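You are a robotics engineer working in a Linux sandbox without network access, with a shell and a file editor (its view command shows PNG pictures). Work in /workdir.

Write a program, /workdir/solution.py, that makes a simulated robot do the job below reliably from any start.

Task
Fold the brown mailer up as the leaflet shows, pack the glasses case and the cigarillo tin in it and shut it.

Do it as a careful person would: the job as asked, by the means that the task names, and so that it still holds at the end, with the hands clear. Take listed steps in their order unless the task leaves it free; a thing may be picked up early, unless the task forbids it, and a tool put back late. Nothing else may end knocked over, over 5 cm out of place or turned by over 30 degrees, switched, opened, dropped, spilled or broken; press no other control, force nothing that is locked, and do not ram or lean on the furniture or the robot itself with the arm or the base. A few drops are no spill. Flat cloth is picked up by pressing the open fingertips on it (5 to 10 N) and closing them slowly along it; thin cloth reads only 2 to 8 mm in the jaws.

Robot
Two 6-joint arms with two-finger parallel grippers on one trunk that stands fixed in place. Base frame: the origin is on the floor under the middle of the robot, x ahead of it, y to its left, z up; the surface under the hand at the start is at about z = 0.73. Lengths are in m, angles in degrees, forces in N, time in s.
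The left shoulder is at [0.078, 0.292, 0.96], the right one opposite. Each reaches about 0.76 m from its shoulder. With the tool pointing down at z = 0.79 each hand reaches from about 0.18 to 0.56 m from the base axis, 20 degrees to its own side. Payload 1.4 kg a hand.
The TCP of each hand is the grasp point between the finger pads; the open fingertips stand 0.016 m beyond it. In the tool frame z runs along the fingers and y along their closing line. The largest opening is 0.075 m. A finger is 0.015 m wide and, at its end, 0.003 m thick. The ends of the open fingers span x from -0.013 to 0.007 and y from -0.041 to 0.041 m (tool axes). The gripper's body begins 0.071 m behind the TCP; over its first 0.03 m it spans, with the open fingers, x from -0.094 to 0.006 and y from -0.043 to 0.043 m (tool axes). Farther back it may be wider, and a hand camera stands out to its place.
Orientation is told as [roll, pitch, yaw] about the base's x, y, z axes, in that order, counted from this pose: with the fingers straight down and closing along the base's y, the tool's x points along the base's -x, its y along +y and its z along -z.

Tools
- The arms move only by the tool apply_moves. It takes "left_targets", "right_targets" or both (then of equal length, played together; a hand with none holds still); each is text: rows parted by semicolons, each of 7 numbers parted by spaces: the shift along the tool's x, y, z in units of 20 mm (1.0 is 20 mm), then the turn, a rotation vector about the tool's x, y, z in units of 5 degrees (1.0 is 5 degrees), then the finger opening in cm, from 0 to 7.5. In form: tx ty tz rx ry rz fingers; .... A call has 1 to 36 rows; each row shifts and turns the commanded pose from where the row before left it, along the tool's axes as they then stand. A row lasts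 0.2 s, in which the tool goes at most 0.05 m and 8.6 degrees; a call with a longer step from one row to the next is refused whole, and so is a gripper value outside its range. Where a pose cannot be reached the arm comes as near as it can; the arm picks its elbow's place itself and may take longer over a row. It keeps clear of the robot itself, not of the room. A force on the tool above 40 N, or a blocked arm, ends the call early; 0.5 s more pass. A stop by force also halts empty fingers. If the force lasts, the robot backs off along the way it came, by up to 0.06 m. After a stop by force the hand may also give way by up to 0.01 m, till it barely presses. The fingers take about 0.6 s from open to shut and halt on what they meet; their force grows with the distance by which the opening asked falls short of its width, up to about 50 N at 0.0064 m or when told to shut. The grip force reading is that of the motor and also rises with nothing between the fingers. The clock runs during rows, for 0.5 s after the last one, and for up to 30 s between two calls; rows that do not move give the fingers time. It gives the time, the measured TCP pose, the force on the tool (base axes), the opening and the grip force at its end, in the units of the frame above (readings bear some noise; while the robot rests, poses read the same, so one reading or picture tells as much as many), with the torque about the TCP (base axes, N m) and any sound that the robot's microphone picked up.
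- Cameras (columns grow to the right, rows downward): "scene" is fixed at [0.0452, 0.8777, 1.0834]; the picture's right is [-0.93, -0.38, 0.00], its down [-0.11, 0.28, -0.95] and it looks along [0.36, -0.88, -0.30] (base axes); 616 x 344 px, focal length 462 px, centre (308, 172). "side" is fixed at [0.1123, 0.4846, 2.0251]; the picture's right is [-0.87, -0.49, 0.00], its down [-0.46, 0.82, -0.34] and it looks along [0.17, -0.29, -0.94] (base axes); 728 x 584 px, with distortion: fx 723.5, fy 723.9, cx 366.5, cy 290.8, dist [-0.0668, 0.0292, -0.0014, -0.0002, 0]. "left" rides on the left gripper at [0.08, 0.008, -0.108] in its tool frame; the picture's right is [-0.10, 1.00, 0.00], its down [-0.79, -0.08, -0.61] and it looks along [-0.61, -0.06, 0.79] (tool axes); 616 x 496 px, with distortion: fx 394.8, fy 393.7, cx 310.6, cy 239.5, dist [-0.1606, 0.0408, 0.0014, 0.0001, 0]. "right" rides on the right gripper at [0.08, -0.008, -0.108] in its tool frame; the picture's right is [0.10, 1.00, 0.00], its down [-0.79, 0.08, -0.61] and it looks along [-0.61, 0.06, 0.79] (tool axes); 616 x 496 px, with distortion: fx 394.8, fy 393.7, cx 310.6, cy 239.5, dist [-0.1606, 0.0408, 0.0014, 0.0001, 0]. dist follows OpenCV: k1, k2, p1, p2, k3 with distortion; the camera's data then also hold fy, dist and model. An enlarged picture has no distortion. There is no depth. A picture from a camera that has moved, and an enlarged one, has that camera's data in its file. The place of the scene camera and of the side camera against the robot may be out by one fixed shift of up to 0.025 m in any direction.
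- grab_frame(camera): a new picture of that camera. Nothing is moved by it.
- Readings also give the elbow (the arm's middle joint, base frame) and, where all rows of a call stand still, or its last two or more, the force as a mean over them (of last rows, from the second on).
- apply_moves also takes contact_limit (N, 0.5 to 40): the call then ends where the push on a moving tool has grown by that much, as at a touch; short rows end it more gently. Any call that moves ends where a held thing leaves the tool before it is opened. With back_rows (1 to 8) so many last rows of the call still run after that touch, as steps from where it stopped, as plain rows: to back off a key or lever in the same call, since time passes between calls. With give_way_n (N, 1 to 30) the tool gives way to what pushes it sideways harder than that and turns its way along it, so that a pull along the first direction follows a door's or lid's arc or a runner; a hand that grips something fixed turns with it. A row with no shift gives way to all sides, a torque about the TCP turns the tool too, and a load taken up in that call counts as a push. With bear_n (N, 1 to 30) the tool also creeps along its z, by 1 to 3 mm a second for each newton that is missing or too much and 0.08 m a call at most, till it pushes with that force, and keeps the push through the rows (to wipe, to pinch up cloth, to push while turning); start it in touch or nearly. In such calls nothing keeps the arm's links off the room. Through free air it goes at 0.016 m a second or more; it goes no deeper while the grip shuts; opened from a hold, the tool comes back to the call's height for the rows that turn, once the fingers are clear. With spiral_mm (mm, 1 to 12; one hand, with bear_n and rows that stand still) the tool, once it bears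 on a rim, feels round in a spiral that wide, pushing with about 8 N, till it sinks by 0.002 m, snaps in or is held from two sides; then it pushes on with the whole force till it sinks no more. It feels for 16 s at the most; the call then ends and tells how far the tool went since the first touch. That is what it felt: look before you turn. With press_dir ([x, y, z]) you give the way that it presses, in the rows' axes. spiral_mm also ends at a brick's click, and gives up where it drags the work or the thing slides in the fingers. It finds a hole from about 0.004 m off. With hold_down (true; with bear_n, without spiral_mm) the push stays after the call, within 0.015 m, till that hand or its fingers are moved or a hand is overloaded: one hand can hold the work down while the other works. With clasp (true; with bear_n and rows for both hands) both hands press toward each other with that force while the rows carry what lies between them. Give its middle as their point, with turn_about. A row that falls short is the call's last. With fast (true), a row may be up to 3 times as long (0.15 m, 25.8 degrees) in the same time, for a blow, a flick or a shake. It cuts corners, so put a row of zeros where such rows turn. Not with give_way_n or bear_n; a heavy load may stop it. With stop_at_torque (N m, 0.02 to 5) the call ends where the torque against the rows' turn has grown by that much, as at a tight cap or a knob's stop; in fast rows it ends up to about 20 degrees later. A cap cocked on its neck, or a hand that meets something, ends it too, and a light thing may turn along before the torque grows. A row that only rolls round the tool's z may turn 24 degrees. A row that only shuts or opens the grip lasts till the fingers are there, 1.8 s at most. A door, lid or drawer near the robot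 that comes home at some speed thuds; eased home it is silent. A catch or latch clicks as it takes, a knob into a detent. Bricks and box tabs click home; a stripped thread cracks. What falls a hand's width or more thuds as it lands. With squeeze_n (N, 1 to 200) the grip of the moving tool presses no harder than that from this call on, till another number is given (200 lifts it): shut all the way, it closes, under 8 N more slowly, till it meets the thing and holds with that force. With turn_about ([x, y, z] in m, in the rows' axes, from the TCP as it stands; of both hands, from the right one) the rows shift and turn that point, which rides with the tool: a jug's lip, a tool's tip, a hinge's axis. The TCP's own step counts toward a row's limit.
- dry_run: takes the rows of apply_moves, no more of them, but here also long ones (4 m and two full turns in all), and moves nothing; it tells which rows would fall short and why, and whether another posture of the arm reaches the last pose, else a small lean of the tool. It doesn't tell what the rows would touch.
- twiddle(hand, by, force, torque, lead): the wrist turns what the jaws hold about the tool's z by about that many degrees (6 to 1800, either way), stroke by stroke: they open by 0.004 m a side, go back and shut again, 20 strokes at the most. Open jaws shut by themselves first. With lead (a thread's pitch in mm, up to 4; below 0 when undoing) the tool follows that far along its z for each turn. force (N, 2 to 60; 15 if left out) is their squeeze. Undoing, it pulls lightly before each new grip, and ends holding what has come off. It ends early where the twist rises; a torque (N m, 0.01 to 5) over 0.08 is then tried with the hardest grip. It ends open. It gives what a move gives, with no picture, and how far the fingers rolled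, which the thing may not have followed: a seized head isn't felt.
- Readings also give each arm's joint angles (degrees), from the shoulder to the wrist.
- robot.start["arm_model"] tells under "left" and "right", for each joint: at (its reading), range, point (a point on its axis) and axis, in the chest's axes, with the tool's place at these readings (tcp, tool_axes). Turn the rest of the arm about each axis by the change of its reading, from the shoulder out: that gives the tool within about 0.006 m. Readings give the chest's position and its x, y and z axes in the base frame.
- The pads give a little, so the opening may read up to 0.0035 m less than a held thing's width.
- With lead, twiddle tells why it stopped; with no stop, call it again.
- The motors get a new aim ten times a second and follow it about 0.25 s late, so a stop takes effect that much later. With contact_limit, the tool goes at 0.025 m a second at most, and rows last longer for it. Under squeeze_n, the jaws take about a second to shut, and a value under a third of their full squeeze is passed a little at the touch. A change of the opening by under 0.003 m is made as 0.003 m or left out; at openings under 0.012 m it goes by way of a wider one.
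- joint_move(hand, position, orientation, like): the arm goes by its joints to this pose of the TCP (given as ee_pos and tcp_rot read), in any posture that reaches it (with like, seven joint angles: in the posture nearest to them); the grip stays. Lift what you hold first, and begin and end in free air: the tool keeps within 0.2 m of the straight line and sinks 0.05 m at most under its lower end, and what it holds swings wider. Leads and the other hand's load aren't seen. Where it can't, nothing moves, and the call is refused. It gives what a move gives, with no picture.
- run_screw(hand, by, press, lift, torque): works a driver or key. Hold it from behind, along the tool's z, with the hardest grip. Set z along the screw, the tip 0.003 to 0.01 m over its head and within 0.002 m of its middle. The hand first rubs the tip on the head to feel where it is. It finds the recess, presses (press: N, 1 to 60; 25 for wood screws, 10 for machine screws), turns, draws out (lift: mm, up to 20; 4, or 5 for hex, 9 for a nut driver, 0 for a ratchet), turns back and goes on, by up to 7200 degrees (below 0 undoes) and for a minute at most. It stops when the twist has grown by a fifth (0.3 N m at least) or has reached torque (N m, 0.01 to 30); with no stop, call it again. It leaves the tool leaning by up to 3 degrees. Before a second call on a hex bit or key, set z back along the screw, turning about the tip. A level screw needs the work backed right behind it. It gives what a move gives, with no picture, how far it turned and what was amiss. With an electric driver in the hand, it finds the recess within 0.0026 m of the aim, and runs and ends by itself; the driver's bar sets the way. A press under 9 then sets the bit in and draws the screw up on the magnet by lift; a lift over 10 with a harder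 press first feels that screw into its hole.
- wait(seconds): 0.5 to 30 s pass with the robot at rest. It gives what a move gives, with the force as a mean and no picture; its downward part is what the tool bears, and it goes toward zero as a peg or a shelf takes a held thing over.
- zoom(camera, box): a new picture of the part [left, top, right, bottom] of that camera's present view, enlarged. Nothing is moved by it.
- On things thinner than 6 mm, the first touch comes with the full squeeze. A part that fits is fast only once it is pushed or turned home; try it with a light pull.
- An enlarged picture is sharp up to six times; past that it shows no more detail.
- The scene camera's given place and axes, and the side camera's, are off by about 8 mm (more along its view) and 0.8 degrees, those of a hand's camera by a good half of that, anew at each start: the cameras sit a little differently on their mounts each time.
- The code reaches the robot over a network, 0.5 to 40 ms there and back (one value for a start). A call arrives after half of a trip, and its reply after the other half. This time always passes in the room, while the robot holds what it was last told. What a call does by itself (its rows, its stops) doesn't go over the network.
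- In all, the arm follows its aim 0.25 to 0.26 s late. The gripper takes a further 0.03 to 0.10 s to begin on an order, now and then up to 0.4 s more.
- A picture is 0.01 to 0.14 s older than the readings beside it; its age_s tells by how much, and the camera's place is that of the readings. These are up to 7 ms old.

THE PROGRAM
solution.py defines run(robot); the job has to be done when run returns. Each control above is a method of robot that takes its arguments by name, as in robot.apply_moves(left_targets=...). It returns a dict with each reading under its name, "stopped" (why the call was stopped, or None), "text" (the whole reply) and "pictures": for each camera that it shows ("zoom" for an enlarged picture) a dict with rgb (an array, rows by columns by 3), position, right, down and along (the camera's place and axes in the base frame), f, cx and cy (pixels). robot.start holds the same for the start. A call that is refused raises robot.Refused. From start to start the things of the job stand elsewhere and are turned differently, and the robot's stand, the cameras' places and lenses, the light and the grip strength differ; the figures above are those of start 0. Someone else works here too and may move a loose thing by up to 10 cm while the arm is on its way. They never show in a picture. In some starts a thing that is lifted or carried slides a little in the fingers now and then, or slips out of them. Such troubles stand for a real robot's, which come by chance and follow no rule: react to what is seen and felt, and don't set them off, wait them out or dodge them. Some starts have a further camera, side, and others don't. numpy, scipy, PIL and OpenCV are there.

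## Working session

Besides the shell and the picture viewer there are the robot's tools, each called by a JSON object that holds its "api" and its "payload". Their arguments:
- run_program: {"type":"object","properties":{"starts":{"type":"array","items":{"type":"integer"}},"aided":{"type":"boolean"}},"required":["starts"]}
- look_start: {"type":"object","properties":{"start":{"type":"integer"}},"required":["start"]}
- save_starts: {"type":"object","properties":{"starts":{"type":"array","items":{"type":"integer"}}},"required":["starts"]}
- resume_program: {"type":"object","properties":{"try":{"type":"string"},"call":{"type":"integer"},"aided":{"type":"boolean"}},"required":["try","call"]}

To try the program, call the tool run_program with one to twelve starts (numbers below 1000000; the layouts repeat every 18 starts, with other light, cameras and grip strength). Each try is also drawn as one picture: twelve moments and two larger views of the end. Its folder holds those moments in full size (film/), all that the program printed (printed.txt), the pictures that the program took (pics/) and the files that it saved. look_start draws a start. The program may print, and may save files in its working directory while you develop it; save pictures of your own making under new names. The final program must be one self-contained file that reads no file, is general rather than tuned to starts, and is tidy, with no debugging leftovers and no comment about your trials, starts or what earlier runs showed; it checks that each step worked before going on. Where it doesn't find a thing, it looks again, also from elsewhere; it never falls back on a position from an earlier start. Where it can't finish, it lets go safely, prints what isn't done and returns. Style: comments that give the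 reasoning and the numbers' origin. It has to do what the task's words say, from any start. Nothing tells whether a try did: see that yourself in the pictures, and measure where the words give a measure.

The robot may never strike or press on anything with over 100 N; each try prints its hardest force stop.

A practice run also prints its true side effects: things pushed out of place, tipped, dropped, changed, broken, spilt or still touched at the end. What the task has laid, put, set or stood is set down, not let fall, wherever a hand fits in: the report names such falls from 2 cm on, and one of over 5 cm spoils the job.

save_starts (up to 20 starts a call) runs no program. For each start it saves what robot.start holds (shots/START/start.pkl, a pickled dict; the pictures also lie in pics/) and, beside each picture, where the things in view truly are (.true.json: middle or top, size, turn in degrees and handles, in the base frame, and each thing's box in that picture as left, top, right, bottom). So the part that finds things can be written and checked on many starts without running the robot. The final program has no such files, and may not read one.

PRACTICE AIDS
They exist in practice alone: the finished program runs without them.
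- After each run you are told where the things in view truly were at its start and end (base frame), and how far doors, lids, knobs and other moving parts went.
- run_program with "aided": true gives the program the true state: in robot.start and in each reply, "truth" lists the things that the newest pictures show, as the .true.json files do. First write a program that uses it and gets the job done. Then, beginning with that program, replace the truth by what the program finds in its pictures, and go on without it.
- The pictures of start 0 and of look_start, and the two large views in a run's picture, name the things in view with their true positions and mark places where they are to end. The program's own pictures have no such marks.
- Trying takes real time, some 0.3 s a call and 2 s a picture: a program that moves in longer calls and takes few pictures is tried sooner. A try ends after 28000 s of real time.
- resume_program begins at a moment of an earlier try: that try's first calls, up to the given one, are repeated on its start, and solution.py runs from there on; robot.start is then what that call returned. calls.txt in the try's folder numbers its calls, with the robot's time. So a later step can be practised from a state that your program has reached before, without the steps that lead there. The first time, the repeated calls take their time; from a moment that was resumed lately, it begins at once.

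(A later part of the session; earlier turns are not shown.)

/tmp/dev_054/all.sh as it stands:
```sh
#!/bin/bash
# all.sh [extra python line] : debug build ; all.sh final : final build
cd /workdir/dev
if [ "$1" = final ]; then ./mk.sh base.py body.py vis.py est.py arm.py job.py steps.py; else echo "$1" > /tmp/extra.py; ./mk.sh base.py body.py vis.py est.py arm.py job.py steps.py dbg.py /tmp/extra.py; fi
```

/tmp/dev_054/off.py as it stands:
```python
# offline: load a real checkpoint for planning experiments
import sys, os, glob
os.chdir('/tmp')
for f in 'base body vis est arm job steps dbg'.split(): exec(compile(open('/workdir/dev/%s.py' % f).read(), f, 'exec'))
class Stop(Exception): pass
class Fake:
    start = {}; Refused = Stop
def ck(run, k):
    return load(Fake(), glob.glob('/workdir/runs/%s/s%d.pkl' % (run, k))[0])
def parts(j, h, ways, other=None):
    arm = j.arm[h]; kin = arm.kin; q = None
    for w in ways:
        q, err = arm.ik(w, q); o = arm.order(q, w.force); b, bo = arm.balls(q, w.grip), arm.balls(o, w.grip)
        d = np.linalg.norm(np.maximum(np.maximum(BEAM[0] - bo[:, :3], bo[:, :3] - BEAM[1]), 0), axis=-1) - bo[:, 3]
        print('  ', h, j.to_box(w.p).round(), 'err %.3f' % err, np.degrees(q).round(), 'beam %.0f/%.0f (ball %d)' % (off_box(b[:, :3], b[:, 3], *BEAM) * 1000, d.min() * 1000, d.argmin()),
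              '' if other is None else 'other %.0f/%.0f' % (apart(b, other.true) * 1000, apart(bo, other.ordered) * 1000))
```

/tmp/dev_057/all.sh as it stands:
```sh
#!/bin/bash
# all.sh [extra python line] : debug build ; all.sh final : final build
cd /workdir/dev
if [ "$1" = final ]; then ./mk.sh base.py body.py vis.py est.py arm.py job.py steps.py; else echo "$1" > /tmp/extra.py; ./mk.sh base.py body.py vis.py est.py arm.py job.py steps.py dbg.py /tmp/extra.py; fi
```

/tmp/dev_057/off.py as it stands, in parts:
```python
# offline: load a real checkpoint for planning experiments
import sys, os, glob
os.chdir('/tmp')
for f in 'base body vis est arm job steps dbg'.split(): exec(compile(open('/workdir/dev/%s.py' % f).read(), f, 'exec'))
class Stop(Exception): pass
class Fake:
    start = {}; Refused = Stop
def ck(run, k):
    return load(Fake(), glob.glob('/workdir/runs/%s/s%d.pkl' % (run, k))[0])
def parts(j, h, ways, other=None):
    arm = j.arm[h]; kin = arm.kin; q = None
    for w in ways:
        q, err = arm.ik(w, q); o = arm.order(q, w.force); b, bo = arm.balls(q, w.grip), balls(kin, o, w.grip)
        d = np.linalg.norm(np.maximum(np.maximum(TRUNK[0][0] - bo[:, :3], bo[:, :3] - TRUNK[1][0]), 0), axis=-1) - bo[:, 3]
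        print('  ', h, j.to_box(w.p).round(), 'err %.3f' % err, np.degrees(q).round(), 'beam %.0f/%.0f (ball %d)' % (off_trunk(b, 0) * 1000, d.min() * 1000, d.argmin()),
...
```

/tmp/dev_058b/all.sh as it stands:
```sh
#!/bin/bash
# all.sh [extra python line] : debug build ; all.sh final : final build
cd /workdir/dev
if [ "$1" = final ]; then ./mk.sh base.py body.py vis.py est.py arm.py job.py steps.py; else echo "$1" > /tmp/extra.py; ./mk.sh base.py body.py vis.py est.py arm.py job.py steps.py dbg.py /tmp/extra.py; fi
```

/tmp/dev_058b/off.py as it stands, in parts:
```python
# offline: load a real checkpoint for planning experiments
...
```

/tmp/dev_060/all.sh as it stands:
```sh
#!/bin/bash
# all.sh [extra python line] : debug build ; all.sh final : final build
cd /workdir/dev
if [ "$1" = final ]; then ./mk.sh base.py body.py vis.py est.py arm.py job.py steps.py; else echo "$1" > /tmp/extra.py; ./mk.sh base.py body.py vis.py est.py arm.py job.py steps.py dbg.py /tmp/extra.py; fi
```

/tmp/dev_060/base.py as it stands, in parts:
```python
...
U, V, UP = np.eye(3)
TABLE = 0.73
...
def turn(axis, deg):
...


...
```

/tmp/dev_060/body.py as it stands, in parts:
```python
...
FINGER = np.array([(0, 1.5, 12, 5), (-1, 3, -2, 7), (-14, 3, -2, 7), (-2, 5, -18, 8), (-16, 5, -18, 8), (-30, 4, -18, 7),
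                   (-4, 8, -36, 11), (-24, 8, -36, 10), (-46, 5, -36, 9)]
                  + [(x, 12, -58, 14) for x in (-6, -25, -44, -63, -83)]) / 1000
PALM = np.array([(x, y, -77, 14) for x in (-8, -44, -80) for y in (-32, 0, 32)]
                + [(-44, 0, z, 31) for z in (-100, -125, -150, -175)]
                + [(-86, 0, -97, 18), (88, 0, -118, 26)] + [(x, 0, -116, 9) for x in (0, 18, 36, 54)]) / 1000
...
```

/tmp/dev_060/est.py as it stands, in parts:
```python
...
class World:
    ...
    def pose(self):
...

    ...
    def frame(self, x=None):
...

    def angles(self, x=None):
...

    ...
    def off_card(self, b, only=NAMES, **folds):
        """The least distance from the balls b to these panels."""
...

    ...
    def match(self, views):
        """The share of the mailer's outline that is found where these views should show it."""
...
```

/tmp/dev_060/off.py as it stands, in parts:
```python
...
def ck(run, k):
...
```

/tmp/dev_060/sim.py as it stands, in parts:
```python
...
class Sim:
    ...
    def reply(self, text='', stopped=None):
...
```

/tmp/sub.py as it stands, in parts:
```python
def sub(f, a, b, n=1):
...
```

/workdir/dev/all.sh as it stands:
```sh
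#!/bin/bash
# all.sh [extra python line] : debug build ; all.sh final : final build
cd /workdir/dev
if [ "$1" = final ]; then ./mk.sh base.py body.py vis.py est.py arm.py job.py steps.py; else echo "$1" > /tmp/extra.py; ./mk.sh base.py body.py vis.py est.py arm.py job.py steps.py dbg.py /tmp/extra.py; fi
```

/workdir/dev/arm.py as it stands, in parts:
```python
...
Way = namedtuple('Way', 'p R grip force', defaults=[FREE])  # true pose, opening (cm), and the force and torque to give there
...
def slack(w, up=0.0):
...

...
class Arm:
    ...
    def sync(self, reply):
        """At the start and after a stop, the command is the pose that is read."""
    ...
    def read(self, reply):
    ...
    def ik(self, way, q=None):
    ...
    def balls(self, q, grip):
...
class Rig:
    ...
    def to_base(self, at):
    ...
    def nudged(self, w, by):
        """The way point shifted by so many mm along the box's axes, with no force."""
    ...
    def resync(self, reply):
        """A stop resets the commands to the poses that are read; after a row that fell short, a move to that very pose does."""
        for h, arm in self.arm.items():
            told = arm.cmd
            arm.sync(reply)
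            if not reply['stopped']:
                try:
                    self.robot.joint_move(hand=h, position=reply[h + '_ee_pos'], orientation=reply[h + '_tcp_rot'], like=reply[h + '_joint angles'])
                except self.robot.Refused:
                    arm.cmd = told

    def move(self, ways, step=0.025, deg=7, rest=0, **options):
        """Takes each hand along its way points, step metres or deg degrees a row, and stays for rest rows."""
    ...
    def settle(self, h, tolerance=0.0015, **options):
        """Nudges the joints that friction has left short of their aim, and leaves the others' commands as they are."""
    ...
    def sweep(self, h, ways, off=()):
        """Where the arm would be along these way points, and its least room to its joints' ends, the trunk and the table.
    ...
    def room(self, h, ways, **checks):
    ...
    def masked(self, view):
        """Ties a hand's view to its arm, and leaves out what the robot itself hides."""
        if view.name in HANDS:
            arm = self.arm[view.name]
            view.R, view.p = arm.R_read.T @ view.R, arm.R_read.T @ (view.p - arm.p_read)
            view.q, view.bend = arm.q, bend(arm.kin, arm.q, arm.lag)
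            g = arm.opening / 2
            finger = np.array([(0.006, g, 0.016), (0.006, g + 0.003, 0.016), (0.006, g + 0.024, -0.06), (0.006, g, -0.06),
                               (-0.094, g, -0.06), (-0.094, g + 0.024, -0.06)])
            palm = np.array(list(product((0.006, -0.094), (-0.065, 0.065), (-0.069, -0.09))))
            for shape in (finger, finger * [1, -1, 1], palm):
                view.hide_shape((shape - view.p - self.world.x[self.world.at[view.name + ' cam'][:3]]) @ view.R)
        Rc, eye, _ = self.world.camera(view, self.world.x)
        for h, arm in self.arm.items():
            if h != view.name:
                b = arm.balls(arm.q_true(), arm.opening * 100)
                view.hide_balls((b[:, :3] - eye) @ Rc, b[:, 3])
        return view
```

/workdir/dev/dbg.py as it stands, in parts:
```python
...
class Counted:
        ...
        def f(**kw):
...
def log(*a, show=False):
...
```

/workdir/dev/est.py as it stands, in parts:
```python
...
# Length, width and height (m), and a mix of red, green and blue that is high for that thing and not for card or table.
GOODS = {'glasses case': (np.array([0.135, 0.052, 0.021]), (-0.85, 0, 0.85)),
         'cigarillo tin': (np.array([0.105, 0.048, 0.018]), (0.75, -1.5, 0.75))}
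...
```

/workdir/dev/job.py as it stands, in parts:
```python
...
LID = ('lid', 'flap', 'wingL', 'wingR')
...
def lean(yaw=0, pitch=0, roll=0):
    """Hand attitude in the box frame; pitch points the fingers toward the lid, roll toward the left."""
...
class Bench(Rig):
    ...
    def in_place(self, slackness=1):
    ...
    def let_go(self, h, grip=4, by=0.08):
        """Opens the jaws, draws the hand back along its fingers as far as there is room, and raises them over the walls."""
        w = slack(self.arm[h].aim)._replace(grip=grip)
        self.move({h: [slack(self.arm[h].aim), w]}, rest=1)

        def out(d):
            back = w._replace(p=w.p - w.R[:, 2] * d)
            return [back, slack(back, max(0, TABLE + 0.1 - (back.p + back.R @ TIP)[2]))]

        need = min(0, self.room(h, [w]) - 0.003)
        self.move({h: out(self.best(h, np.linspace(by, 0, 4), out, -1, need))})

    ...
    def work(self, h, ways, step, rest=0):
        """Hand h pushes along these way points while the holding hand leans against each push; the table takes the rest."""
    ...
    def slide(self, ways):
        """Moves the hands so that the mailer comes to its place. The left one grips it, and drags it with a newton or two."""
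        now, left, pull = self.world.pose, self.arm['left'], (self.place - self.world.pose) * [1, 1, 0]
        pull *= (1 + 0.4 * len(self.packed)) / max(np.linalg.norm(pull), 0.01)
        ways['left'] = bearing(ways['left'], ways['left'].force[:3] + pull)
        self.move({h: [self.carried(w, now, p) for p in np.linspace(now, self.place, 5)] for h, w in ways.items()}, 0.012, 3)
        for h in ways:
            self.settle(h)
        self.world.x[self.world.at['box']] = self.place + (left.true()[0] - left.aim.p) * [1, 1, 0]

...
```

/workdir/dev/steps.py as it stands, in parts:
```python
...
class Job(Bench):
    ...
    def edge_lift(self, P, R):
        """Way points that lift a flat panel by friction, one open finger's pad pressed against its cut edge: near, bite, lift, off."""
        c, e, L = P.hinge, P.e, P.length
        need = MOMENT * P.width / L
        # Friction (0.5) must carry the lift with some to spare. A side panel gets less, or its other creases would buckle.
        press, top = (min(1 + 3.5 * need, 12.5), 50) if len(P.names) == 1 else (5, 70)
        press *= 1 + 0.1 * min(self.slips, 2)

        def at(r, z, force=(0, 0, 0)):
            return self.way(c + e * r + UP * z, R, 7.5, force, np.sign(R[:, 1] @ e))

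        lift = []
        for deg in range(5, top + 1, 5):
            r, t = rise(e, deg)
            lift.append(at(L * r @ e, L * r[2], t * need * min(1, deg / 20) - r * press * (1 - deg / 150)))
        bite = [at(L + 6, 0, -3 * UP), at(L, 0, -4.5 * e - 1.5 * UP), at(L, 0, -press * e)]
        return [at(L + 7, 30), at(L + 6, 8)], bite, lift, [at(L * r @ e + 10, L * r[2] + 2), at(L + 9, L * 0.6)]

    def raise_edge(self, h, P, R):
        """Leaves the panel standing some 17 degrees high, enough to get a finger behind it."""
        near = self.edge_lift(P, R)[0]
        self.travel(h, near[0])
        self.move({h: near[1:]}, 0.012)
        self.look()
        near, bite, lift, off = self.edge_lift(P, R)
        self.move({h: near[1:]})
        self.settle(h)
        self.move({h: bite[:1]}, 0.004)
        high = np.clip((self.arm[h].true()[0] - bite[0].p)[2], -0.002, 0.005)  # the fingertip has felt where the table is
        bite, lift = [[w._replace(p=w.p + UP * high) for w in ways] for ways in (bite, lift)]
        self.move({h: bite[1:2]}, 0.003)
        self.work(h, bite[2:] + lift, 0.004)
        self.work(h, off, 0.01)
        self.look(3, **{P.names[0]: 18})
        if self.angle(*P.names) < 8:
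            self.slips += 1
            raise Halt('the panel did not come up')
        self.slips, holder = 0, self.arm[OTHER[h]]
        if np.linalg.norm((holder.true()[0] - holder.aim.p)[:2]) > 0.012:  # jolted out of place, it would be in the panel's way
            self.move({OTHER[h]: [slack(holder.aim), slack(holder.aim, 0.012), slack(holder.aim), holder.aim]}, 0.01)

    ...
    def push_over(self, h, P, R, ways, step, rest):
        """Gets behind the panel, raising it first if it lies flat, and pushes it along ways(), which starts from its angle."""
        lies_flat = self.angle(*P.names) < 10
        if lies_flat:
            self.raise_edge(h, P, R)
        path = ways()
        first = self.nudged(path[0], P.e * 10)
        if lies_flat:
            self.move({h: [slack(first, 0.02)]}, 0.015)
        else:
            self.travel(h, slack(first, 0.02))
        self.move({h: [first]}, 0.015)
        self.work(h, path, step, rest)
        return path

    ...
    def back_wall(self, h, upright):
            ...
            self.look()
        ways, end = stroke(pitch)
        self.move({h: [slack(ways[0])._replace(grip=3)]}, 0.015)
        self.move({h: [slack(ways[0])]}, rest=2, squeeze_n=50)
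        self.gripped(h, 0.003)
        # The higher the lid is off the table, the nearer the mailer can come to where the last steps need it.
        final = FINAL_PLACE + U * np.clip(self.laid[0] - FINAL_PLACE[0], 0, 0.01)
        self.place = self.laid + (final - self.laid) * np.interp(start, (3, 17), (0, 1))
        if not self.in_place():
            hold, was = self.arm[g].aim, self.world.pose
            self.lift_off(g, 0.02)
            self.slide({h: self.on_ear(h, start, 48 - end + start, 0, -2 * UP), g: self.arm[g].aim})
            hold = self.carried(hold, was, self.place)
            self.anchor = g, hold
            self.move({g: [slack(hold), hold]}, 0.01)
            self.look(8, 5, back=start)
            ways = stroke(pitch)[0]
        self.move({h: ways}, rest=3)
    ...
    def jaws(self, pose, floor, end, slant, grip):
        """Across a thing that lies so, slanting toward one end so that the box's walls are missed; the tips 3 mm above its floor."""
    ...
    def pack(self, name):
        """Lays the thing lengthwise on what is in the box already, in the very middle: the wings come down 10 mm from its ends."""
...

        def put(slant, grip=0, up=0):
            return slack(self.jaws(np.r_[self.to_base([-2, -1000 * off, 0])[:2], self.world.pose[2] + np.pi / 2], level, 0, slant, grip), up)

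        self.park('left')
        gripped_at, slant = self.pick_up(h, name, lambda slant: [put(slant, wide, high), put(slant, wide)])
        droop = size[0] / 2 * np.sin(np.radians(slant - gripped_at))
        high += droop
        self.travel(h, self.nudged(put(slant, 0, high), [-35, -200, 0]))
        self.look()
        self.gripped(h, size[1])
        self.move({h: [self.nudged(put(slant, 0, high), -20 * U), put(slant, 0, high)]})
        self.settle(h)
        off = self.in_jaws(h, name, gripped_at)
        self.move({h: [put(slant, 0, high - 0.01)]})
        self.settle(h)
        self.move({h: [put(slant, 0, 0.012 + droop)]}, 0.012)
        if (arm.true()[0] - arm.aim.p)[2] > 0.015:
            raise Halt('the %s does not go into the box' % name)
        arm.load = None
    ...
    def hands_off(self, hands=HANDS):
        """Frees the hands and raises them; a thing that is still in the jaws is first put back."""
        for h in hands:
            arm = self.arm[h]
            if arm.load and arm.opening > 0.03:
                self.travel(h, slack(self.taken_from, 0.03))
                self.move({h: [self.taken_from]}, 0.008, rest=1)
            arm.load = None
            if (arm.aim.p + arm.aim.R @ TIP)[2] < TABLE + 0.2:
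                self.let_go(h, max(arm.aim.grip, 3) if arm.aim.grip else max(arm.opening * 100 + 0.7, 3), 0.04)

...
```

```bash
cd /workdir; cat > /tmp/p1.py <<'EOF'
exec(open('/workdir/dev/off.py').read())
for run in sys.argv[1:]:
    j = ck(run, 11); W = j.world; arm = j.arm['right']
    print(run, W.pose * [1000, 1000, 57.3], {n: round(a) for n, a in W.angles().items() if n in LID + ('back',)})
    for name, level in (('case', TABLE + 0.003), ('tin', TABLE + 0.024)):
      for slant in (15, 22, 27, 32, 40):
        out = ''
        for up in (0.0, 0.04, 0.08):
            w = slack(j.jaws(np.r_[j.to_base([-2, 0, 0])[:2], W.pose[2] + np.pi / 2], level, 0, slant, 5.5), up)
            q, err = arm.ik(w); b = arm.balls(q, 5.5)
            res = []
            for grp in (('lid', 'flap', 'wingR', 'wingL'), ('back',), ('front',), ('topR', 'topL')):
                d = [W.off_card(b[i:i + 1], grp) for i in range(len(b))]
                res.append('%s %3.0f(%d)' % (grp[0], min(d) * 1000, np.argmin(d)))
            out += ' | ' + ' '.join(res)
        print(name, slant, np.degrees(q).round(), 'sp %.0f' % (j.sweep('right', [w]).spare * 1000), out)
print(len(FINGER) * 2, len(PALM))
EOF
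python3 /tmp/p1.py 061_start41 061_start46 061_start49; grep -A1 "pack the" runs/061_start*/log.txt | grep -c best; for s in 39 41 42 43 44 45 46 47 49 51 53; do echo -n "$s: "; awk '/^-- 11 /,/^-- 13 /' runs/061_start$s/log.txt | grep "best (" | tr '\n' ' '; echo; done
```

```text
061_start41 [378.8 173.5   1.6] {'back': 88, 'lid': -1, 'flap': 0, 'wingL': 1, 'wingR': 1}
case 15 [ 56.  85.   2.  81.  81. -35.] sp -1033  | lid   5(48) back  24(23) front  -4(9) topR  30(42) | lid   9(48) back  38(17) front   4(1) topR  56(6) | lid  26(48) back  49(14) front  13(0) topR  63(1)
case 22 [ 54.  88.   2.  79.  77. -35.] sp -1006  | lid  -9(48) back  11(23) front   6(9) topR  16(42) | lid  -5(48) back  24(17) front  19(3) topR  49(42) | lid  -1(48) back  42(20) front  -0(1) topR  50(20)
case 27 [ 53.  66.  39.  53.  74. -35.] sp 33  | lid  -9(48) back  10(23) front   5(9) topR  16(42) | lid  -4(48) back  23(17) front  19(3) topR  43(42) | lid  13(23) back  35(14) front  31(0) topR  78(42)
case 32 [ 52.  60.  53.  41.  70. -35.] sp 62  | lid  -8(48) back   9(23) front   5(9) topR  17(46) | lid  -4(48) back  23(17) front  19(3) topR  37(42) | lid  13(23) back  35(14) front  31(0) topR  70(42)
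case 40 [ 51.  53.  69.  25.  65. -34.] sp 93  | lid  -7(48) back   9(23) front   4(9) topR  11(45) | lid  -4(48) back  23(17) front  18(3) topR  33(42) | lid  13(23) back  35(14) front  31(0) topR  58(42)
tin 15 [ 56.  82.   2.  83.  81. -35.] sp -1037  | lid   7(48) back  31(20) front  -0(6) topR  47(42) | lid  16(48) back  43(15) front   6(0) topR  61(1) | lid  35(23) back  59(14) front  30(0) topR  67(0)
tin 22 [ 54.  82.   2.  78.  77. -35.] sp -1012  | lid  -8(48) back  17(20) front  13(6) topR  32(42) | lid   8(48) back  30(14) front  22(0) topR  68(42) | lid  22(23) back  52(14) front  40(0) topR  86(0)
tin 27 [ 53.  67.  34.  58.  74. -35.] sp 23  | lid  -8(48) back  17(20) front  12(6) topR  28(42) | lid   9(48) back  28(14) front  24(0) topR  61(42) | lid  14(23) back  50(14) front  47(0) topR  95(0)
tin 32 [ 52.  59.  50.  45.  70. -35.] sp 56  | lid  -7(48) back  16(20) front  12(6) topR  26(42) | lid   9(48) back  28(14) front  24(0) topR  54(42) | lid  14(23) back  50(14) front  47(0) topR  89(42)
tin 40 [ 51.  52.  67.  29.  65. -34.] sp 89  | lid  -6(48) back  16(20) front  11(6) topR  28(46) | lid   9(48) back  28(15) front  24(0) topR  44(42) | lid  14(23) back  50(14) front  47(0) topR  75(42)
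061_start46 [381.7 173.    1. ] {'back': 89, 'lid': -1, 'flap': 0, 'wingL': 0, 'wingR': 2}
case 15 [ 54.  84.   2.  81.  81. -36.] sp -1040  | lid   4(48) back  27(23) front  -8(6) topR  34(42) | lid   7(48) back  41(20) front  -1(1) topR  51(6) | lid  24(48) back  52(14) front   9(0) topR  57(1)
case 22 [ 53.  84.   2.  76.  77. -36.] sp -1016  | lid -10(48) back  16(24) front  -5(9) topR  19(42) | lid  -7(48) back  28(20) front   7(3) topR  48(42) | lid  20(23) back  41(14) front  22(0) topR  75(1)
case 27 [ 51.  72.  28.  59.  73. -36.] sp 9  | lid -15(48) back   8(23) front   6(9) topR  16(42) | lid -11(48) back  22(17) front  19(3) topR  43(42) | lid  10(23) back  34(14) front  31(0) topR  78(42)
case 32 [ 50.  63.  47.  45.  70. -36.] sp 47  | lid -14(48) back   8(23) front   5(9) topR  17(46) | lid -10(48) back  22(17) front  19(3) topR  37(42) | lid  10(23) back  34(14) front  31(0) topR  70(42)
case 40 [ 49.  55.  64.  29.  64. -35.] sp 82  | lid -13(48) back   7(23) front   4(9) topR  11(45) | lid -10(48) back  21(17) front  18(3) topR  33(42) | lid   9(23) back  34(14) front  32(0) topR  58(42)
tin 15 [ 54.  82.   2.  83.  81. -36.] sp -1045  | lid   6(48) back  34(20) front  -4(6) topR  47(23) | lid  14(48) back  46(15) front   1(0) topR  55(1) | lid  37(23) back  61(14) front  27(0) topR  61(0)
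tin 22 [ 53.  82.   2.  78.  77. -36.] sp -1021  | lid  -7(48) back  24(25) front -14(9) topR  27(46) | lid   6(48) back  34(15) front  16(0) topR  70(42) | lid  23(23) back  53(14) front  36(0) topR  80(0)
tin 27 [ 51.  77.  12.  70.  73. -36.] sp -23  | lid -14(48) back  15(20) front  13(6) topR  28(42) | lid   4(48) back  27(14) front  24(0) topR  61(42) | lid  11(23) back  49(14) front  47(0) topR  95(1)
tin 32 [ 50.  62.  43.  49.  70. -36.] sp 40  | lid -14(48) back  15(20) front  12(6) topR  26(42) | lid   5(48) back  27(14) front  24(0) topR  54(42) | lid  10(23) back  49(14) front  47(0) topR  89(42)
tin 40 [ 49.  54.  62.  32.  64. -35.] sp 77  | lid -13(48) back  14(20) front  11(6) topR  28(46) | lid   4(48) back  27(15) front  24(0) topR  44(42) | lid  10(23) back  49(14) front  47(0) topR  75(42)
061_start49 [379.7 176.6   2.2] {'back': 88, 'lid': 0, 'flap': 0, 'wingL': 0, 'wingR': 0}
case 15 [ 56.  84.   2.  82.  81. -35.] sp -1030  | lid   0(48) back  22(23) front  -3(9) topR  28(42) | lid   4(48) back  36(17) front   5(3) topR  59(6) | lid  23(48) back  48(14) front  13(0) topR  65(1)
case 22 [ 54.  71.  28.  64.  77. -36.] sp -1002  | lid -12(48) back  10(23) front   5(9) topR  16(42) | lid  -8(48) back  23(17) front  18(3) topR  49(42) | lid  15(23) back  37(14) front  27(0) topR  83(1)
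case 27 [ 53.  64.  41.  53.  73. -36.] sp 37  | lid -12(48) back  10(23) front   5(9) topR  16(42) | lid  -7(48) back  23(17) front  18(3) topR  43(42) | lid  12(23) back  35(14) front  30(0) topR  78(42)
case 32 [ 52.  58.  55.  42.  70. -35.] sp 64  | lid -11(48) back   9(23) front   4(9) topR  17(46) | lid  -7(48) back  23(17) front  18(3) topR  37(42) | lid  12(23) back  35(14) front  31(0) topR  70(42)
case 40 [ 51.  52.  70.  26.  65. -34.] sp 95  | lid -10(48) back   9(23) front   3(9) topR  11(45) | lid  -7(48) back  22(17) front  17(3) topR  33(42) | lid  11(23) back  35(14) front  31(0) topR  58(42)
tin 15 [ 56.  81.   2.  84.  81. -35.] sp -1035  | lid   2(48) back  29(20) front   0(6) topR  45(42) | lid  11(48) back  42(15) front   7(0) topR  63(3) | lid  33(23) back  58(14) front  30(0) topR  68(0)
tin 22 [ 54.  81.   2.  79.  77. -36.] sp -1010  | lid -11(48) back  17(20) front  12(6) topR  32(42) | lid   5(48) back  28(14) front  23(0) topR  68(42) | lid  19(23) back  51(14) front  39(0) topR  87(14)
tin 27 [ 53.  64.  36.  58.  73. -36.] sp 27  | lid -11(48) back  17(20) front  11(6) topR  28(42) | lid   6(48) back  28(14) front  23(0) topR  61(42) | lid  12(23) back  49(14) front  46(0) topR  95(0)
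tin 32 [ 52.  57.  52.  46.  70. -35.] sp 58  | lid -10(48) back  16(20) front  11(6) topR  26(42) | lid   7(48) back  28(14) front  23(0) topR  54(42) | lid  12(23) back  50(14) front  46(0) topR  89(42)
tin 40 [ 51.  50.  68.  30.  65. -34.] sp 90  | lid  -9(48) back  16(20) front  10(6) topR  28(46) | lid   6(48) back  28(15) front  23(0) topR  44(42) | lid  12(23) back  50(14) front  47(0) topR  75(42)
28 19
0
39:    best (1, 32, 32)    best (1, 27, 27)    best (1, 27, 27) 
41:    best (1, 27, 27)    best (0, -90)    best (1, 27, 27)    best (1, 27, 27)    best (1, 22, 22)    best (0, -90)    best (1, 27, 27)    best (1, 22, 22) 
42:    best (1, 27, 27)    best (1, 27, 27) 
43:    best (0, 32, 32)    best (0, 27, 27) 
44:    best (0, 27, 27)    best (0, 27, 27) 
45:    best (0, 27, 27)    best (0, 27, 27) 
46:    best (0, 32, 32)    best (0, 27, 27) 
47:    best (1, 27, 27)    best (1, 22, 22) 
49:    best (0, 27, 27)    best (0, 27, 27) 
51:    best (0, 27, 27)    best (0, 22, 22)    best (0, 22, 22) 
53:    best (0, 27, 27)    best (0, 27, 27) 
```

```bash
cd /workdir; cat > /tmp/p1.py <<'EOF'
exec(open('/workdir/dev/off.py').read())
for run in sys.argv[1:]:
    j = ck(run, 11); W = j.world; arm = j.arm['right']
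    print(run, W.pose * [1000, 1000, 57.3], {n: round(a) for n, a in W.angles().items() if n in LID + ('back',)})
    for name, level, g in (('case', TABLE + 0.003, 5.9), ('tin', TABLE + 0.024, 5.5)):
      for slant in (27, 40):
       for pitch, u in ((0, -2), (6, 4), (8, 6), (10, 8), (12, 10), (14, 12)):
        out = ''; res = {}
        for up in (0.0, 0.02, 0.04, 0.08):
            w = j.jaws(np.r_[j.to_base([u, 0, 0])[:2], W.pose[2] + np.pi / 2], level, 0, slant, g)
            c = np.r_[j.to_base([u, 0, 0])[:2], level]; D = turn(W.frame()[0][:, 1], -pitch)
            w = slack(Way(c + D @ (w.p - c), D @ w.R, g), up + 0.026 * np.sin(np.radians(pitch)))
            q, err = arm.ik(w); b = arm.balls(q, g)
            for grp in (('lid', 'flap', 'wingR', 'wingL'), ('back',), ('front',), ('topR', 'topL')):
                d = [W.off_card(b[i:i + 1], grp) for i in range(len(b))]
                res[grp[0]] = min(res.get(grp[0], (9,)), (min(d), np.argmin(d)))
            res['sp'] = min(res.get('sp', (9,)), (j.sweep('right', [w]).spare, 0))
        print(name, slant, pitch, u, ' '.join('%s %.0f(%d)' % (k, v[0] * 1000, v[1]) for k, v in res.items()))
EOF
python3 /tmp/p1.py 061_start46 061_start39
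```

```text
061_start46 [381.7 173.    1. ] {'back': 89, 'lid': -1, 'flap': 0, 'wingL': 0, 'wingR': 2}
case 27 0 -2 lid -15(48) back 7(23) front 4(9) topR 16(42) sp 9(0)
case 27 6 4 lid 1(48) back 11(23) front 2(9) topR 17(42) sp 39(0)
case 27 8 6 lid 7(48) back 12(20) front 1(9) topR 17(42) sp 46(0)
case 27 10 8 lid 9(23) back 12(20) front 0(9) topR 17(42) sp 52(0)
case 27 12 10 lid 10(23) back 12(20) front -0(9) topR 18(42) sp 58(0)
case 27 14 12 lid 11(23) back 12(20) front -0(9) topR 18(42) sp 63(0)
case 40 0 -2 lid -13(48) back 5(23) front 2(9) topR 11(45) sp 34(0)
case 40 6 4 lid 1(48) back 8(23) front 1(9) topR 13(45) sp 37(0)
case 40 8 6 lid 6(48) back 9(23) front 1(9) topR 14(45) sp 37(0)
case 40 10 8 lid 8(23) back 10(23) front 1(9) topR 14(45) sp 38(0)
case 40 12 10 lid 8(23) back 11(20) front 1(10) topR 14(45) sp 39(0)
case 40 14 12 lid 9(23) back 11(20) front -0(10) topR 14(45) sp 39(0)
tin 27 0 -2 lid -14(48) back 15(20) front 13(6) topR 28(42) sp -23(0)
tin 27 6 4 lid 2(48) back 18(20) front 13(6) topR 29(42) sp 30(0)
tin 27 8 6 lid 7(48) back 18(17) front 13(6) topR 30(42) sp 38(0)
tin 27 10 8 lid 12(23) back 17(17) front 13(6) topR 30(42) sp 45(0)
tin 27 12 10 lid 13(23) back 16(15) front 13(6) topR 30(42) sp 51(0)
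tin 27 14 12 lid 13(23) back 15(15) front 14(6) topR 31(42) sp 57(0)
tin 40 0 -2 lid -13(48) back 14(20) front 11(6) topR 28(46) sp 55(0)
tin 40 6 4 lid 2(48) back 15(20) front 12(9) topR 28(42) sp 58(0)
tin 40 8 6 lid 7(48) back 16(20) front 11(9) topR 28(42) sp 58(0)
tin 40 10 8 lid 10(23) back 17(20) front 11(9) topR 28(42) sp 59(0)
tin 40 12 10 lid 11(23) back 16(17) front 10(9) topR 28(42) sp 60(0)
tin 40 14 12 lid 12(23) back 15(15) front 10(9) topR 28(42) sp 60(0)
061_start39 [395.4 174.4   0.5] {'back': 87, 'lid': 1, 'flap': 0, 'wingL': 0, 'wingR': 1}
case 27 0 -2 lid -12(48) back 8(23) front 4(9) topR 16(42) sp 12(0)
case 27 6 4 lid 4(48) back 13(23) front 2(9) topR 17(42) sp 41(0)
case 27 8 6 lid 10(48) back 14(20) front 2(9) topR 17(42) sp 47(0)
case 27 10 8 lid 11(23) back 14(20) front 1(9) topR 17(42) sp 54(0)
case 27 12 10 lid 12(23) back 14(20) front 1(9) topR 18(42) sp 59(0)
case 27 14 12 lid 13(23) back 14(14) front 0(9) topR 18(42) sp 65(0)
case 40 0 -2 lid -10(48) back 7(23) front 3(9) topR 11(45) sp 34(0)
case 40 6 4 lid 5(48) back 9(23) front 2(9) topR 13(45) sp 37(0)
case 40 8 6 lid 9(23) back 11(23) front 2(9) topR 14(45) sp 37(0)
case 40 10 8 lid 10(23) back 12(23) front 2(9) topR 14(45) sp 38(0)
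case 40 12 10 lid 10(23) back 13(20) front 1(10) topR 14(45) sp 39(0)
case 40 14 12 lid 11(23) back 13(20) front 1(10) topR 14(45) sp 39(0)
tin 27 0 -2 lid -11(48) back 17(20) front 13(6) topR 28(42) sp -17(0)
tin 27 6 4 lid 5(48) back 19(20) front 13(6) topR 30(42) sp 31(0)
tin 27 8 6 lid 10(48) back 19(17) front 14(6) topR 30(42) sp 39(0)
tin 27 10 8 lid 14(23) back 19(15) front 14(6) topR 30(42) sp 46(0)
tin 27 12 10 lid 14(23) back 18(15) front 14(6) topR 30(42) sp 52(0)
tin 27 14 12 lid 15(23) back 17(14) front 14(9) topR 31(42) sp 58(0)
tin 40 0 -2 lid -10(48) back 16(20) front 12(6) topR 28(46) sp 55(0)
tin 40 6 4 lid 5(48) back 17(20) front 13(9) topR 28(42) sp 58(0)
tin 40 8 6 lid 10(48) back 18(20) front 12(9) topR 28(42) sp 58(0)
tin 40 10 8 lid 12(23) back 18(20) front 11(9) topR 28(42) sp 59(0)
tin 40 12 10 lid 13(23) back 17(15) front 11(9) topR 28(42) sp 60(0)
tin 40 14 12 lid 13(23) back 16(15) front 10(9) topR 28(42) sp 60(0)
```

```bash
cd /workdir; python3 - <<'EOF'
import re,glob
for f in sorted(glob.glob('runs/061_*/log.txt')):
    L=open(f).read().split('\n'); box=None; place=None; out=[]
    for i,l in enumerate(L):
        m=re.match(r'\s+place \[(.*)\]',l)
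        if m: place=','.join('%.0f'%float(x) for x in m.group(1).split())
        b=re.search(r'\| .*box (\d+) (-?\d+) (-?\d+) t',l)
        if ' slide:' in l:
            pre=box; now=','.join(b.groups()) if b else box
            b2=re.search(r'\| .*box (\d+) (-?\d+) (-?\d+) t',L[i+1]); e=re.search(r'e\[(.*?)\]',l).group(1)
            out.append('%s: %s>%s>%s e%s'%(place if 'let_go' in L[i+1] else 'bw',pre,now,','.join(b2.groups()) if b2 else '=',e))
        if b: box=','.join(b.groups())
    print(f[14:16],' | '.join(out))
EOF
```

```text
39 385,170,-2: 436,190,-8>381,168,-3>= e-4 -4 -3 | bw: 376,176,2>384,168,0>398,166,0 e-6 -2 -2 | bw: 395,169,2>388,170,-1>388,170,0 e-2 -1 -2
41 380,170,3: 439,90,37>376,170,3>372,171,2 e1 9 -4 | bw: 379,172,5>373,167,0>376,161,0 e-5 2 0 | 380,170,0: 390,117,10>374,165,1>375,166,-1 e-4 2 -2 | 380,170,0: 386,99,0>372,167,0>373,170,0 e-6 2 -3
42 370,170,-2: 340,137,36>374,170,-1>373,171,-3 e3 0 -1 | bw: 377,174,-3>369,169,-2>370,166,-2 e-2 0 -5 | bw: 366,169,1>376,168,0>384,170,-1 e-1 -2 -2
43 380,170,-2: 352,144,-24>384,178,-2>386,175,-2 e-3 7 -3 | bw: 390,179,-1>382,169,-2>385,167,-2 e-4 -1 -9 | bw: 379,172,4>375,174,0>385,169,0 e-7 4 -3
44 380,170,-2: 427,14,-26>376,170,-1>379,170,-1 e-9 -1 -6
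45 380,240,-2: 406,286,-12>377,240,-3>383,231,-1 e-2 1 -2 | 380,240,-2: 401,244,-3>375,238,-3>382,235,-2 e-7 -1 -7 | bw: 379,237,-1>376,167,-1>386,162,1 e-4 -2 -4
46 365,180,-2: 325,233,-11>370,183,-4>373,177,-3 e2 -1 -3 | bw: 375,180,-3>364,180,-3>371,181,-3 e-8 -1 -11 | bw: 367,184,1>378,169,0>383,168,0 e-3 -1 -2 | bw: 378,171,3>373,174,-1>375,174,-1 e-7 2 -2
47 330,170,-2: 307,29,-14>332,173,-2>330,175,-3 e-1 3 0 | 335,250,-16: 330,177,-3>335,256,-16>334,259,-17 e1 6 -2 | 330,190,-2: 340,266,-18>330,195,-3>333,188,-2 e-2 1 -2 | bw: 333,188,-2>341,184,-2>342,183,-1 e-4 -1 -2 | bw: 341,184,0>372,171,-1>395,166,1 e-3 -1 -1 | bw: 395,167,1>383,170,1>382,174,-1 e-2 -1 -2
49 380,170,-2: 367,253,45>378,165,-2>378,165,-3 e-6 0 -2
51 375,220,3: 381,172,37>381,223,4>378,223,3 e4 2 -2 | bw: 376,228,4>375,167,0>384,165,0 e-6 -2 -3 | bw: 377,170,5>374,171,0>383,167,0 e-7 1 -3
52 420,170,-2: 480,155,11>418,171,-1>415,170,-2 e-5 5 -5 | bw: 414,173,1>395,167,1>391,167,1 e-4 0 -6 | bw: 385,171,5>383,171,0>397,162,0 e-8 2 -3
53 385,180,-2: 464,173,-34>380,176,-4>383,178,-2 e-1 -7 -3 | bw: 381,184,1>384,170,0>396,163,1 e-3 -1 -2 | bw: 394,165,2>387,170,0>384,175,-2 e-1 -2 -2
```

```bash
cd /workdir; awk '/^-- 3 /,/^-- 4 /' runs/061_start45/log.txt | grep -v "travel\|lift_off" | cut -c1-190 | head -24; for s in 39 41 42 43 44 45 46 47 49 51 52 53; do echo "== $s"; awk '/^-- 4 /,/^-- 5 /' runs/061_start$s/log.txt | grep "raise_edge:142[47]\|raise_edge:1428\|option" | sed 's/^ *[0-9.]* #[0-9]* raise_edge//' | cut -c1-140; done
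```

```text
-- 3 fold the right back ear #70
   hold left [34. 20.  4.] [-20.  -9.   3.]
108.2 #74 hold:1270 0.4s LOOK m0.84 box [ 0.9  4.1 -0.4] bearL+3 
111.2 #75 hold:1278 |  | l [30 20 4] e[-4 -1 0] g0 F[0 0 20]
   option (88, 36, 25, 3)
116.7 #77 raise_edge:1419 |  | r [90 -119 12] e[-1 -1 -3] g75 F[-1 -1 2]
116.7 #80 raise_edge:1420 0.5s LOOK m0.82 box [ 1.3  3.8 -0.3] bearL+3 
118.0 #81 raise_edge:1422 |  | r [92 -116 13] e[1 2 -2] g75 F[-3 -4 2]
121.4 #85 raise_edge:1424 |  | r [89 -119 13] e[-2 -1 6] g75 F[-4 -4 8]
122.5 #86 raise_edge:1427 |  | r [88 -115 11] e[-4 -3 -1] g75 F[-4 -9 4]
127.5 #87 raise_edge:1428 | bearR=37 | r [88 -105 43] e[-3 -12 -10] g75 F[-4 -10 2] l [30 21 4] e[-4 0 0] g0 F[0 4 22]
129.0 #88 raise_edge:1429 | bearR=14 | r [89 -127 30] e[-2 -6 -10] g75 F[3 5 -1] l [29 20 4] e[-4 0 0] g0 F[1 3 22]
129.0 #91 raise_edge:1430 1.2s LOOK m0.84 box [ 1.4  3.7 -0.3]  
131.8 #92 crease_flat:1481 |  | r [89 -146 26] e[-2 -4 -7] g30 F[2 3 -1]
   STOP stopped in row 2 (right hand): the force on the tool passed its limit at 40 N (the readings are from after the stop); the commanded pose is now the me
133.1 #93 crease_flat:1481 |  | r [91 -144 15] e[0 0 0] g30 F[-3 -1 4]
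133.1 #93 TROUBLE stopped in row 2 (right hand): the force on the tool passed its limit at 40 N (the reading
134.4 #94 let_go:1233 |  box 383 233 -1 t0 | l [29 9 11] e[0 -11 7] g30 F[0 -1 6]
   best 0.04
136.4 #95 let_go:1240 |  | l [22 30 96] e[-1 -3 -4] g30 F[1 0 -2]
137.5 #96 let_go:1233 |  | r [91 -144 15] e[0 0 0] g30 F[-1 -2 1]
   best 0.04
139.4 #97 let_go:1240 |  | r [66 -155 95] e[-1 2 -5] g30 F[0 0 -1]
139.4 #100 recover:1988 1.2s LOOK m0.91 box [ 1.2  3.1 -0.3]  
== 39
   option (26, 30, 7, 5)
:1424 |  | l [-93 22 5] e[4 0 -2] g75 F[-1 -1 1]
:1427 |  | l [-91 22 4] e[-1 0 -1] g75 F[-5 2 2]
:1428 | front=46 | l [-71 22 52] e[-5 1 -6] g75 F[-9 2 2] r [28 -3 2] e[-4 -3 -2] g0 F[5 0 20]
   option (26, 30, 7, 5)
== 41
   option (26, 30, 7, 5)
:1424 |  | l [-94 23 5] e[2 1 -2] g75 F[0 -1 1]
:1427 |  | l [-93 24 3] e[-3 2 -2] g75 F[-5 0 2]
:1428 | front=50 | l [-69 24 52] e[-3 2 -5] g75 F[-8 2 1] r [29 1 12] e[-3 2 8] g0 F[3 -4 22]
== 42
   option (26, 24, 7, 5)
:1424 |  | l [-95 22 9] e[1 1 2] g75 F[-2 6 15]
:1427 |  | l [-90 22 9] e[1 1 1] g75 F[-6 1 4]
:1428 | front=3 | l [-3 34 71] e[62 13 10] g75 F[0 1 -2] r [29 -4 4] e[-3 -3 0] g0 F[3 -4 20]
   option (26, 24, 7, 5)
:1424 |  | l [-103 21 8] e[-7 0 2] g75 F[-1 3 12]
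:1427 |  box 374 170 -3 t0 | l [-89 21 9] e[1 0 1] g75 F[-6 0 3]
:1428 | front=45 | l [-70 22 54] e[-4 0 -7] g75 F[-9 0 1] r [28 -5 2] e[-4 -5 -1] g0 F[6 -1 22]
== 43
   option (26, 30, 7, 5)
:1424 |  | l [-95 21 10] e[1 -1 3] g75 F[-2 1 8]
:1427 |  | l [-91 22 9] e[-1 1 -1] g75 F[-6 -1 -1]
:1428 | front=45 | l [-71 22 56] e[-5 0 -5] g75 F[-9 2 0] r [31 -8 4] e[-1 -8 0] g0 F[6 -2 22]
   option (26, 30, 7, 5)
== 44
   option (26, 30, 7, 5)
:1424 |  | l [-93 23 9] e[3 1 2] g75 F[-2 2 8]
:1427 |  | l [-92 22 7] e[-2 1 -2] g75 F[-7 0 -1]
:1428 | front=8 | l [-9 33 71] e[56 11 10] g75 F[0 0 -1] r [27 -7 2] e[-5 -6 -2] g0 F[4 -2 20]
== 45
   option (26, 30, 7, 5)
:1424 |  | l [-94 23 10] e[2 1 3] g75 F[-1 3 12]
:1427 |  | l [-89 23 10] e[1 1 0] g75 F[-6 2 2]
:1428 |  box 394 233 -2 t0 | l [-11 40 66] e[55 18 4] g75 F[1 0 -2] r [-36 19 11] e[-64 17 5] g0 F[1 2 21]
   option (26, 30, 7, 5)
:1424 |  | l [-93 23 10] e[4 1 3] g75 F[0 1 9]
:1427 |  | l [-88 23 10] e[2 1 0] g75 F[-7 0 1]
:1428 | front=42 | l [-72 22 55] e[-6 1 -7] g75 F[-9 0 1] r [25 -1 9] e[-2 -2 3] g0 F[3 -6 22]
   option (26, 30, 7, 5)
== 46
   option (26, 30, 7, 5)
:1424 |  | l [-101 21 8] e[-5 -1 1] g74 F[-1 0 7]
:1427 |  | l [-92 21 8] e[-2 0 0] g75 F[-6 1 3]
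:1428 | front=10 box 373 178 -3 t0 | l [-8 34 70] e[57 12 10] g74 F[-1 0 -2] r [34 -5 9] e[2 -5 5] g0 F[5 -3 23]
== 47
   option (40, 30, 7, 5)
:1424 |  | l [-94 38 10] e[2 2 3] g75 F[-1 2 10]
:1427 |  box 336 260 -17 t0 | l [-88 37 12] e[2 1 2] g75 F[-7 1 0]
:1428 | front=43 box 336 260 -18 t0 | l [-69 34 59] e[-4 -2 -3] g75 F[-9 -1 1] r [29 -5 7] e[0 1 1] g0 F[4 -4 20]
== 49
   option (26, 30, 7, 5)
:1424 |  | l [-95 21 8] e[1 -1 1] g75 F[-1 2 8]
:1427 |  box 379 165 -3 t0 | l [-91 21 7] e[-1 0 -1] g75 F[-7 3 3]
:1428 | front=46 | l [-71 21 56] e[-5 -1 -5] g75 F[-8 2 2] r [29 -3 3] e[-3 -3 -1] g0 F[5 0 19]
   option (26, 30, 7, 5)
== 51
   option (26, 30, 7, 5)
:1424 |  | l [-95 23 9] e[1 2 2] g75 F[-1 3 11]
:1427 |  | l [-90 24 8] e[0 2 0] g75 F[-6 0 4]
:1428 | front=11 | l [-5 40 70] e[61 18 10] g75 F[1 1 0] r [23 4 7] e[-5 1 1] g0 F[3 -3 19]
== 52
   option (26, 24, 7, 5)
:1424 | front=-1 | l [-91 21 9] e[5 0 3] g75 F[0 3 8]
:1427 | front=-0 | l [-57 24 16] e[33 2 7] g75 F[0 1 1]
:1428 |  | l [-5 32 74] e[61 10 13] g75 F[-1 1 -2] r [28 0 1] e[-4 -1 -2] g0 F[3 -3 19]
   option (26, 24, 7, 5)
:1424 |  | l [-92 26 1] e[4 4 -5] g75 F[-1 0 1]
:1427 |  | l [-91 26 0] e[-1 4 -5] g75 F[-6 2 3]
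:1428 | front=43 | l [-74 26 45] e[-8 4 -12] g75 F[-10 3 2] r [21 -4 1] e[-11 -3 -3] g0 F[3 -2 20]
== 53
   option (26, 30, 7, 5)
:1424 |  | l [-98 23 4] e[-2 2 -3] g74 F[-1 0 1]
:1427 |  | l [-91 25 3] e[0 3 -2] g75 F[-6 2 1]
:1428 | front=47 | l [-69 25 53] e[-4 4 -5] g75 F[-9 1 2] r [28 -3 2] e[-3 -3 -2] g0 F[6 -1 21]
```

```bash
cd /workdir/dev; cat > /tmp/e.py <<'EOF'
exec(open('/tmp/sub.py').read())
sub('steps.py', """        press, top = (min(1 + 3.5 * need, 12.5), 50) if len(P.names) == 1 else (5, 70)
""", """        press, full, top = (min(1 + 3.7 * need, 14), 25, 50) if len(P.names) == 1 else (5, 0, 70)
""")
sub('steps.py', "r * press * (1 - deg / 150)))", "r * press * min(1, 1 - (deg - full) / 150)))")
sub('steps.py', "self.work(h, bite[2:] + lift, 0.004)", "self.work(h, bite[2:] + lift, 0.005)")
sub('steps.py', "self.move({h: [first]}, 0.015)", "self.move({h: [first]}, 0.007)  # slowly: this ends 4 mm above the table")
sub('job.py', """        for h in ways:
            self.settle(h)
        self.world.x""", """        self.world.x""")
sub('steps.py', """        if not self.in_place():
            hold, was""", """        if not self.in_place((1.2, 1.2, 2)):  # each stroke turns it by 2 degrees, which does no harm
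            hold, was""")
sub('arm.py', """        \"\"\"A stop resets the commands to the poses that are read; after a row that fell short, a move to that very pose does.\"\"\"
        for h, arm in self.arm.items():
            told = arm.cmd
            arm.sync(reply)
            if not reply['stopped']:
                try:
                    self.robot.joint_move(hand=h, position=reply[h + '_ee_pos'], orientation=reply[h + '_tcp_rot'], like=reply[h + '_joint angles'])
                except self.robot.Refused:
                    arm.cmd = told
""", """        \"\"\"After a stop or a row that fell short, the robot's command is not known. A move to the pose that is read sets it.\"\"\"
        for h, arm in self.arm.items():
            told = arm.cmd
            arm.sync(reply)
            try:
                self.robot.joint_move(hand=h, position=reply[h + '_ee_pos'], orientation=reply[h + '_tcp_rot'],
                                      like=reply[h + '_joint angles'])
            except self.robot.Refused:
                arm.cmd = arm.cmd if reply['stopped'] else told
""")
sub('job.py', "np.linspace(by, 0, 4), out, -1, need)", "np.linspace(by, 0, 4), out, -2, need)")
sub('steps.py', """            if arm.load and arm.opening > 0.03:
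""", """            if arm.load and arm.opening > 0.03:
                self.move({h: [slack(arm.aim, max(0, TABLE + 0.115 - arm.aim.p[2]))]}, 0.012)  # out of the box
""")
sub('steps.py', """            return slack(self.jaws(np.r_[self.to_base([-2, -1000 * off, 0])[:2], self.world.pose[2] + np.pi / 2], level, 0, slant, grip), up)
""", """            \"\"\"The hand leans 9 degrees to the front, or its wrist would touch the lid; that lowers the thing's front edge by 4 mm.\"\"\"
            at, D = np.r_[self.to_base([10, -1000 * off, 0])[:2], level + 0.004], turn(self.world.frame()[0] @ V, -9)
            w = self.jaws(np.r_[at[:2], self.world.pose[2] + np.pi / 2], at[2], 0, slant, grip)
            return Way(at + D @ (w.p - at) + UP * up, D @ w.R, grip)
""")
sub('steps.py', "self.nudged(put(slant, 0, high), [-35, -200, 0])", "self.nudged(put(slant, 0, high), [-45, -200, 0])")
sub('steps.py', "self.nudged(put(slant, 0, high), -20 * U)", "self.nudged(put(slant, 0, high), -25 * U)")
EOF
python3 /tmp/e.py; python3 /tmp/f1.py 059_start{36,37,38,39,45,47,50} 061_start52 2>&1 | cut -c1-220; cat > /tmp/p2.py <<'EOF'
exec(open('/workdir/dev/off.py').read())
for run in sys.argv[1:]:
    j = ck(run, 11); W = j.world; arm = j.arm['right']; out = run
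    def pick_up(h, name, put):
        global out
        for slant in (22, 27, 32):
            ws = put(slant); out += ' | %d: put %.0f lid %.0f way %.0f' % (slant, j.room(h, ws) * 1000, j.sweep(h, ws, LID).spare * 1000 - 8, j.room(h, [j.nudged(ws[0], [-45, -200, 0]), j.nudged(ws[0], [-25, 0, 0]), j.nudged(ws[0], [-20, -20, 10])]) * 1000)
        raise Stop
    j.pick_up = pick_up; j.park = lambda h: None
    arm = j.arm['left']; arm.aim = Way(np.array([0.3, 0.42, 0.97]), lean(-55), 7.5); arm.q_aim = arm.ik(arm.aim)[0]
    try: j.pack('glasses case')
    except Stop: pass
    print(out)
EOF
python3 /tmp/p2.py 061_start{39,41,46,47,49}
```

```text
059_start36 0.5s [360. 180.  -2.] | bearR 15 | front 5 | fearL 15 (0,0,0) | sideL 15 | fearR 15 (15,62,0) | sideR 15 | back 15
059_start37 0.5s [350. 260.   8.] | bearR 15 | DRAG [350. 270. -11.] front 5 1s | fearL 15 (0,0,0) | sideL 15 | DRAG [350. 260.   8.] fearR 6 (15,62,7) 2s | sideR 15 | back 15
059_start38 0.5s [350. 170.  -2.] | bearR 15 | front 5 | fearL 15 (0,0,0) | sideL 15 | fearR 15 (0,62,13) | sideR 15 | back 13
059_start39 0.5s [385. 170.  -2.] | bearR 15 | front 5 | fearL 15 (0,0,0) | sideL 15 | fearR 15 (15,62,0) | sideR 15 | back 15
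059_start45 0.5s [365. 240.   3.] | bearR 15 | front 5 | fearL 15 (0,0,0) | sideL 15 | fearR 15 (15,72,7) | sideR 15 | back 15
059_start47 0.5s [330. 170.  -2.] | bearR 15 | DRAG [330. 210. -16.] front 5 4s | fearL 15 (15,0,0) | sideL 15 | DRAG [330. 170.  -2.] fearR 8 (0,62,7) 2s | sideR 15 | back 9
059_start50 0.5s [380. 200.  -2.] | bearR 15 | front 5 | fearL 15 (0,0,0) | sideL 15 | fearR 15 (15,62,0) | sideR 15 | back 15
061_start52 0.5s [420. 170.  -2.] | bearR 15 | front 5 | fearL 15 (0,0,0) | sideL 15 | fearR 15 (15,62,0) | sideR 15 | back 15
061_start39 | 22: put -13 lid -21 way 36 | 27: put 43 lid 8 way 65 | 32: put 58 lid 7 way 85
061_start41 | 22: put 24 lid 8 way 50 | 27: put 56 lid 8 way 74 | 32: put 58 lid 7 way 93
061_start46 | 22: put -10 lid -18 way 36 | 27: put 42 lid 6 way 64 | 32: put 58 lid 5 way 84
061_start47 | 22: put 44 lid 6 way 65 | 27: put 69 lid 6 way 85 | 32: put 58 lid 6 way 95
061_start49 | 22: put 29 lid 8 way 54 | 27: put 59 lid 7 way 77 | 32: put 58 lid 7 way 95
```

```bash
cd /workdir; dev/all.sh 'FIX=False'; python3 -c "import ast;ast.parse(open('solution.py').read())"
```

```text
(no output)
```

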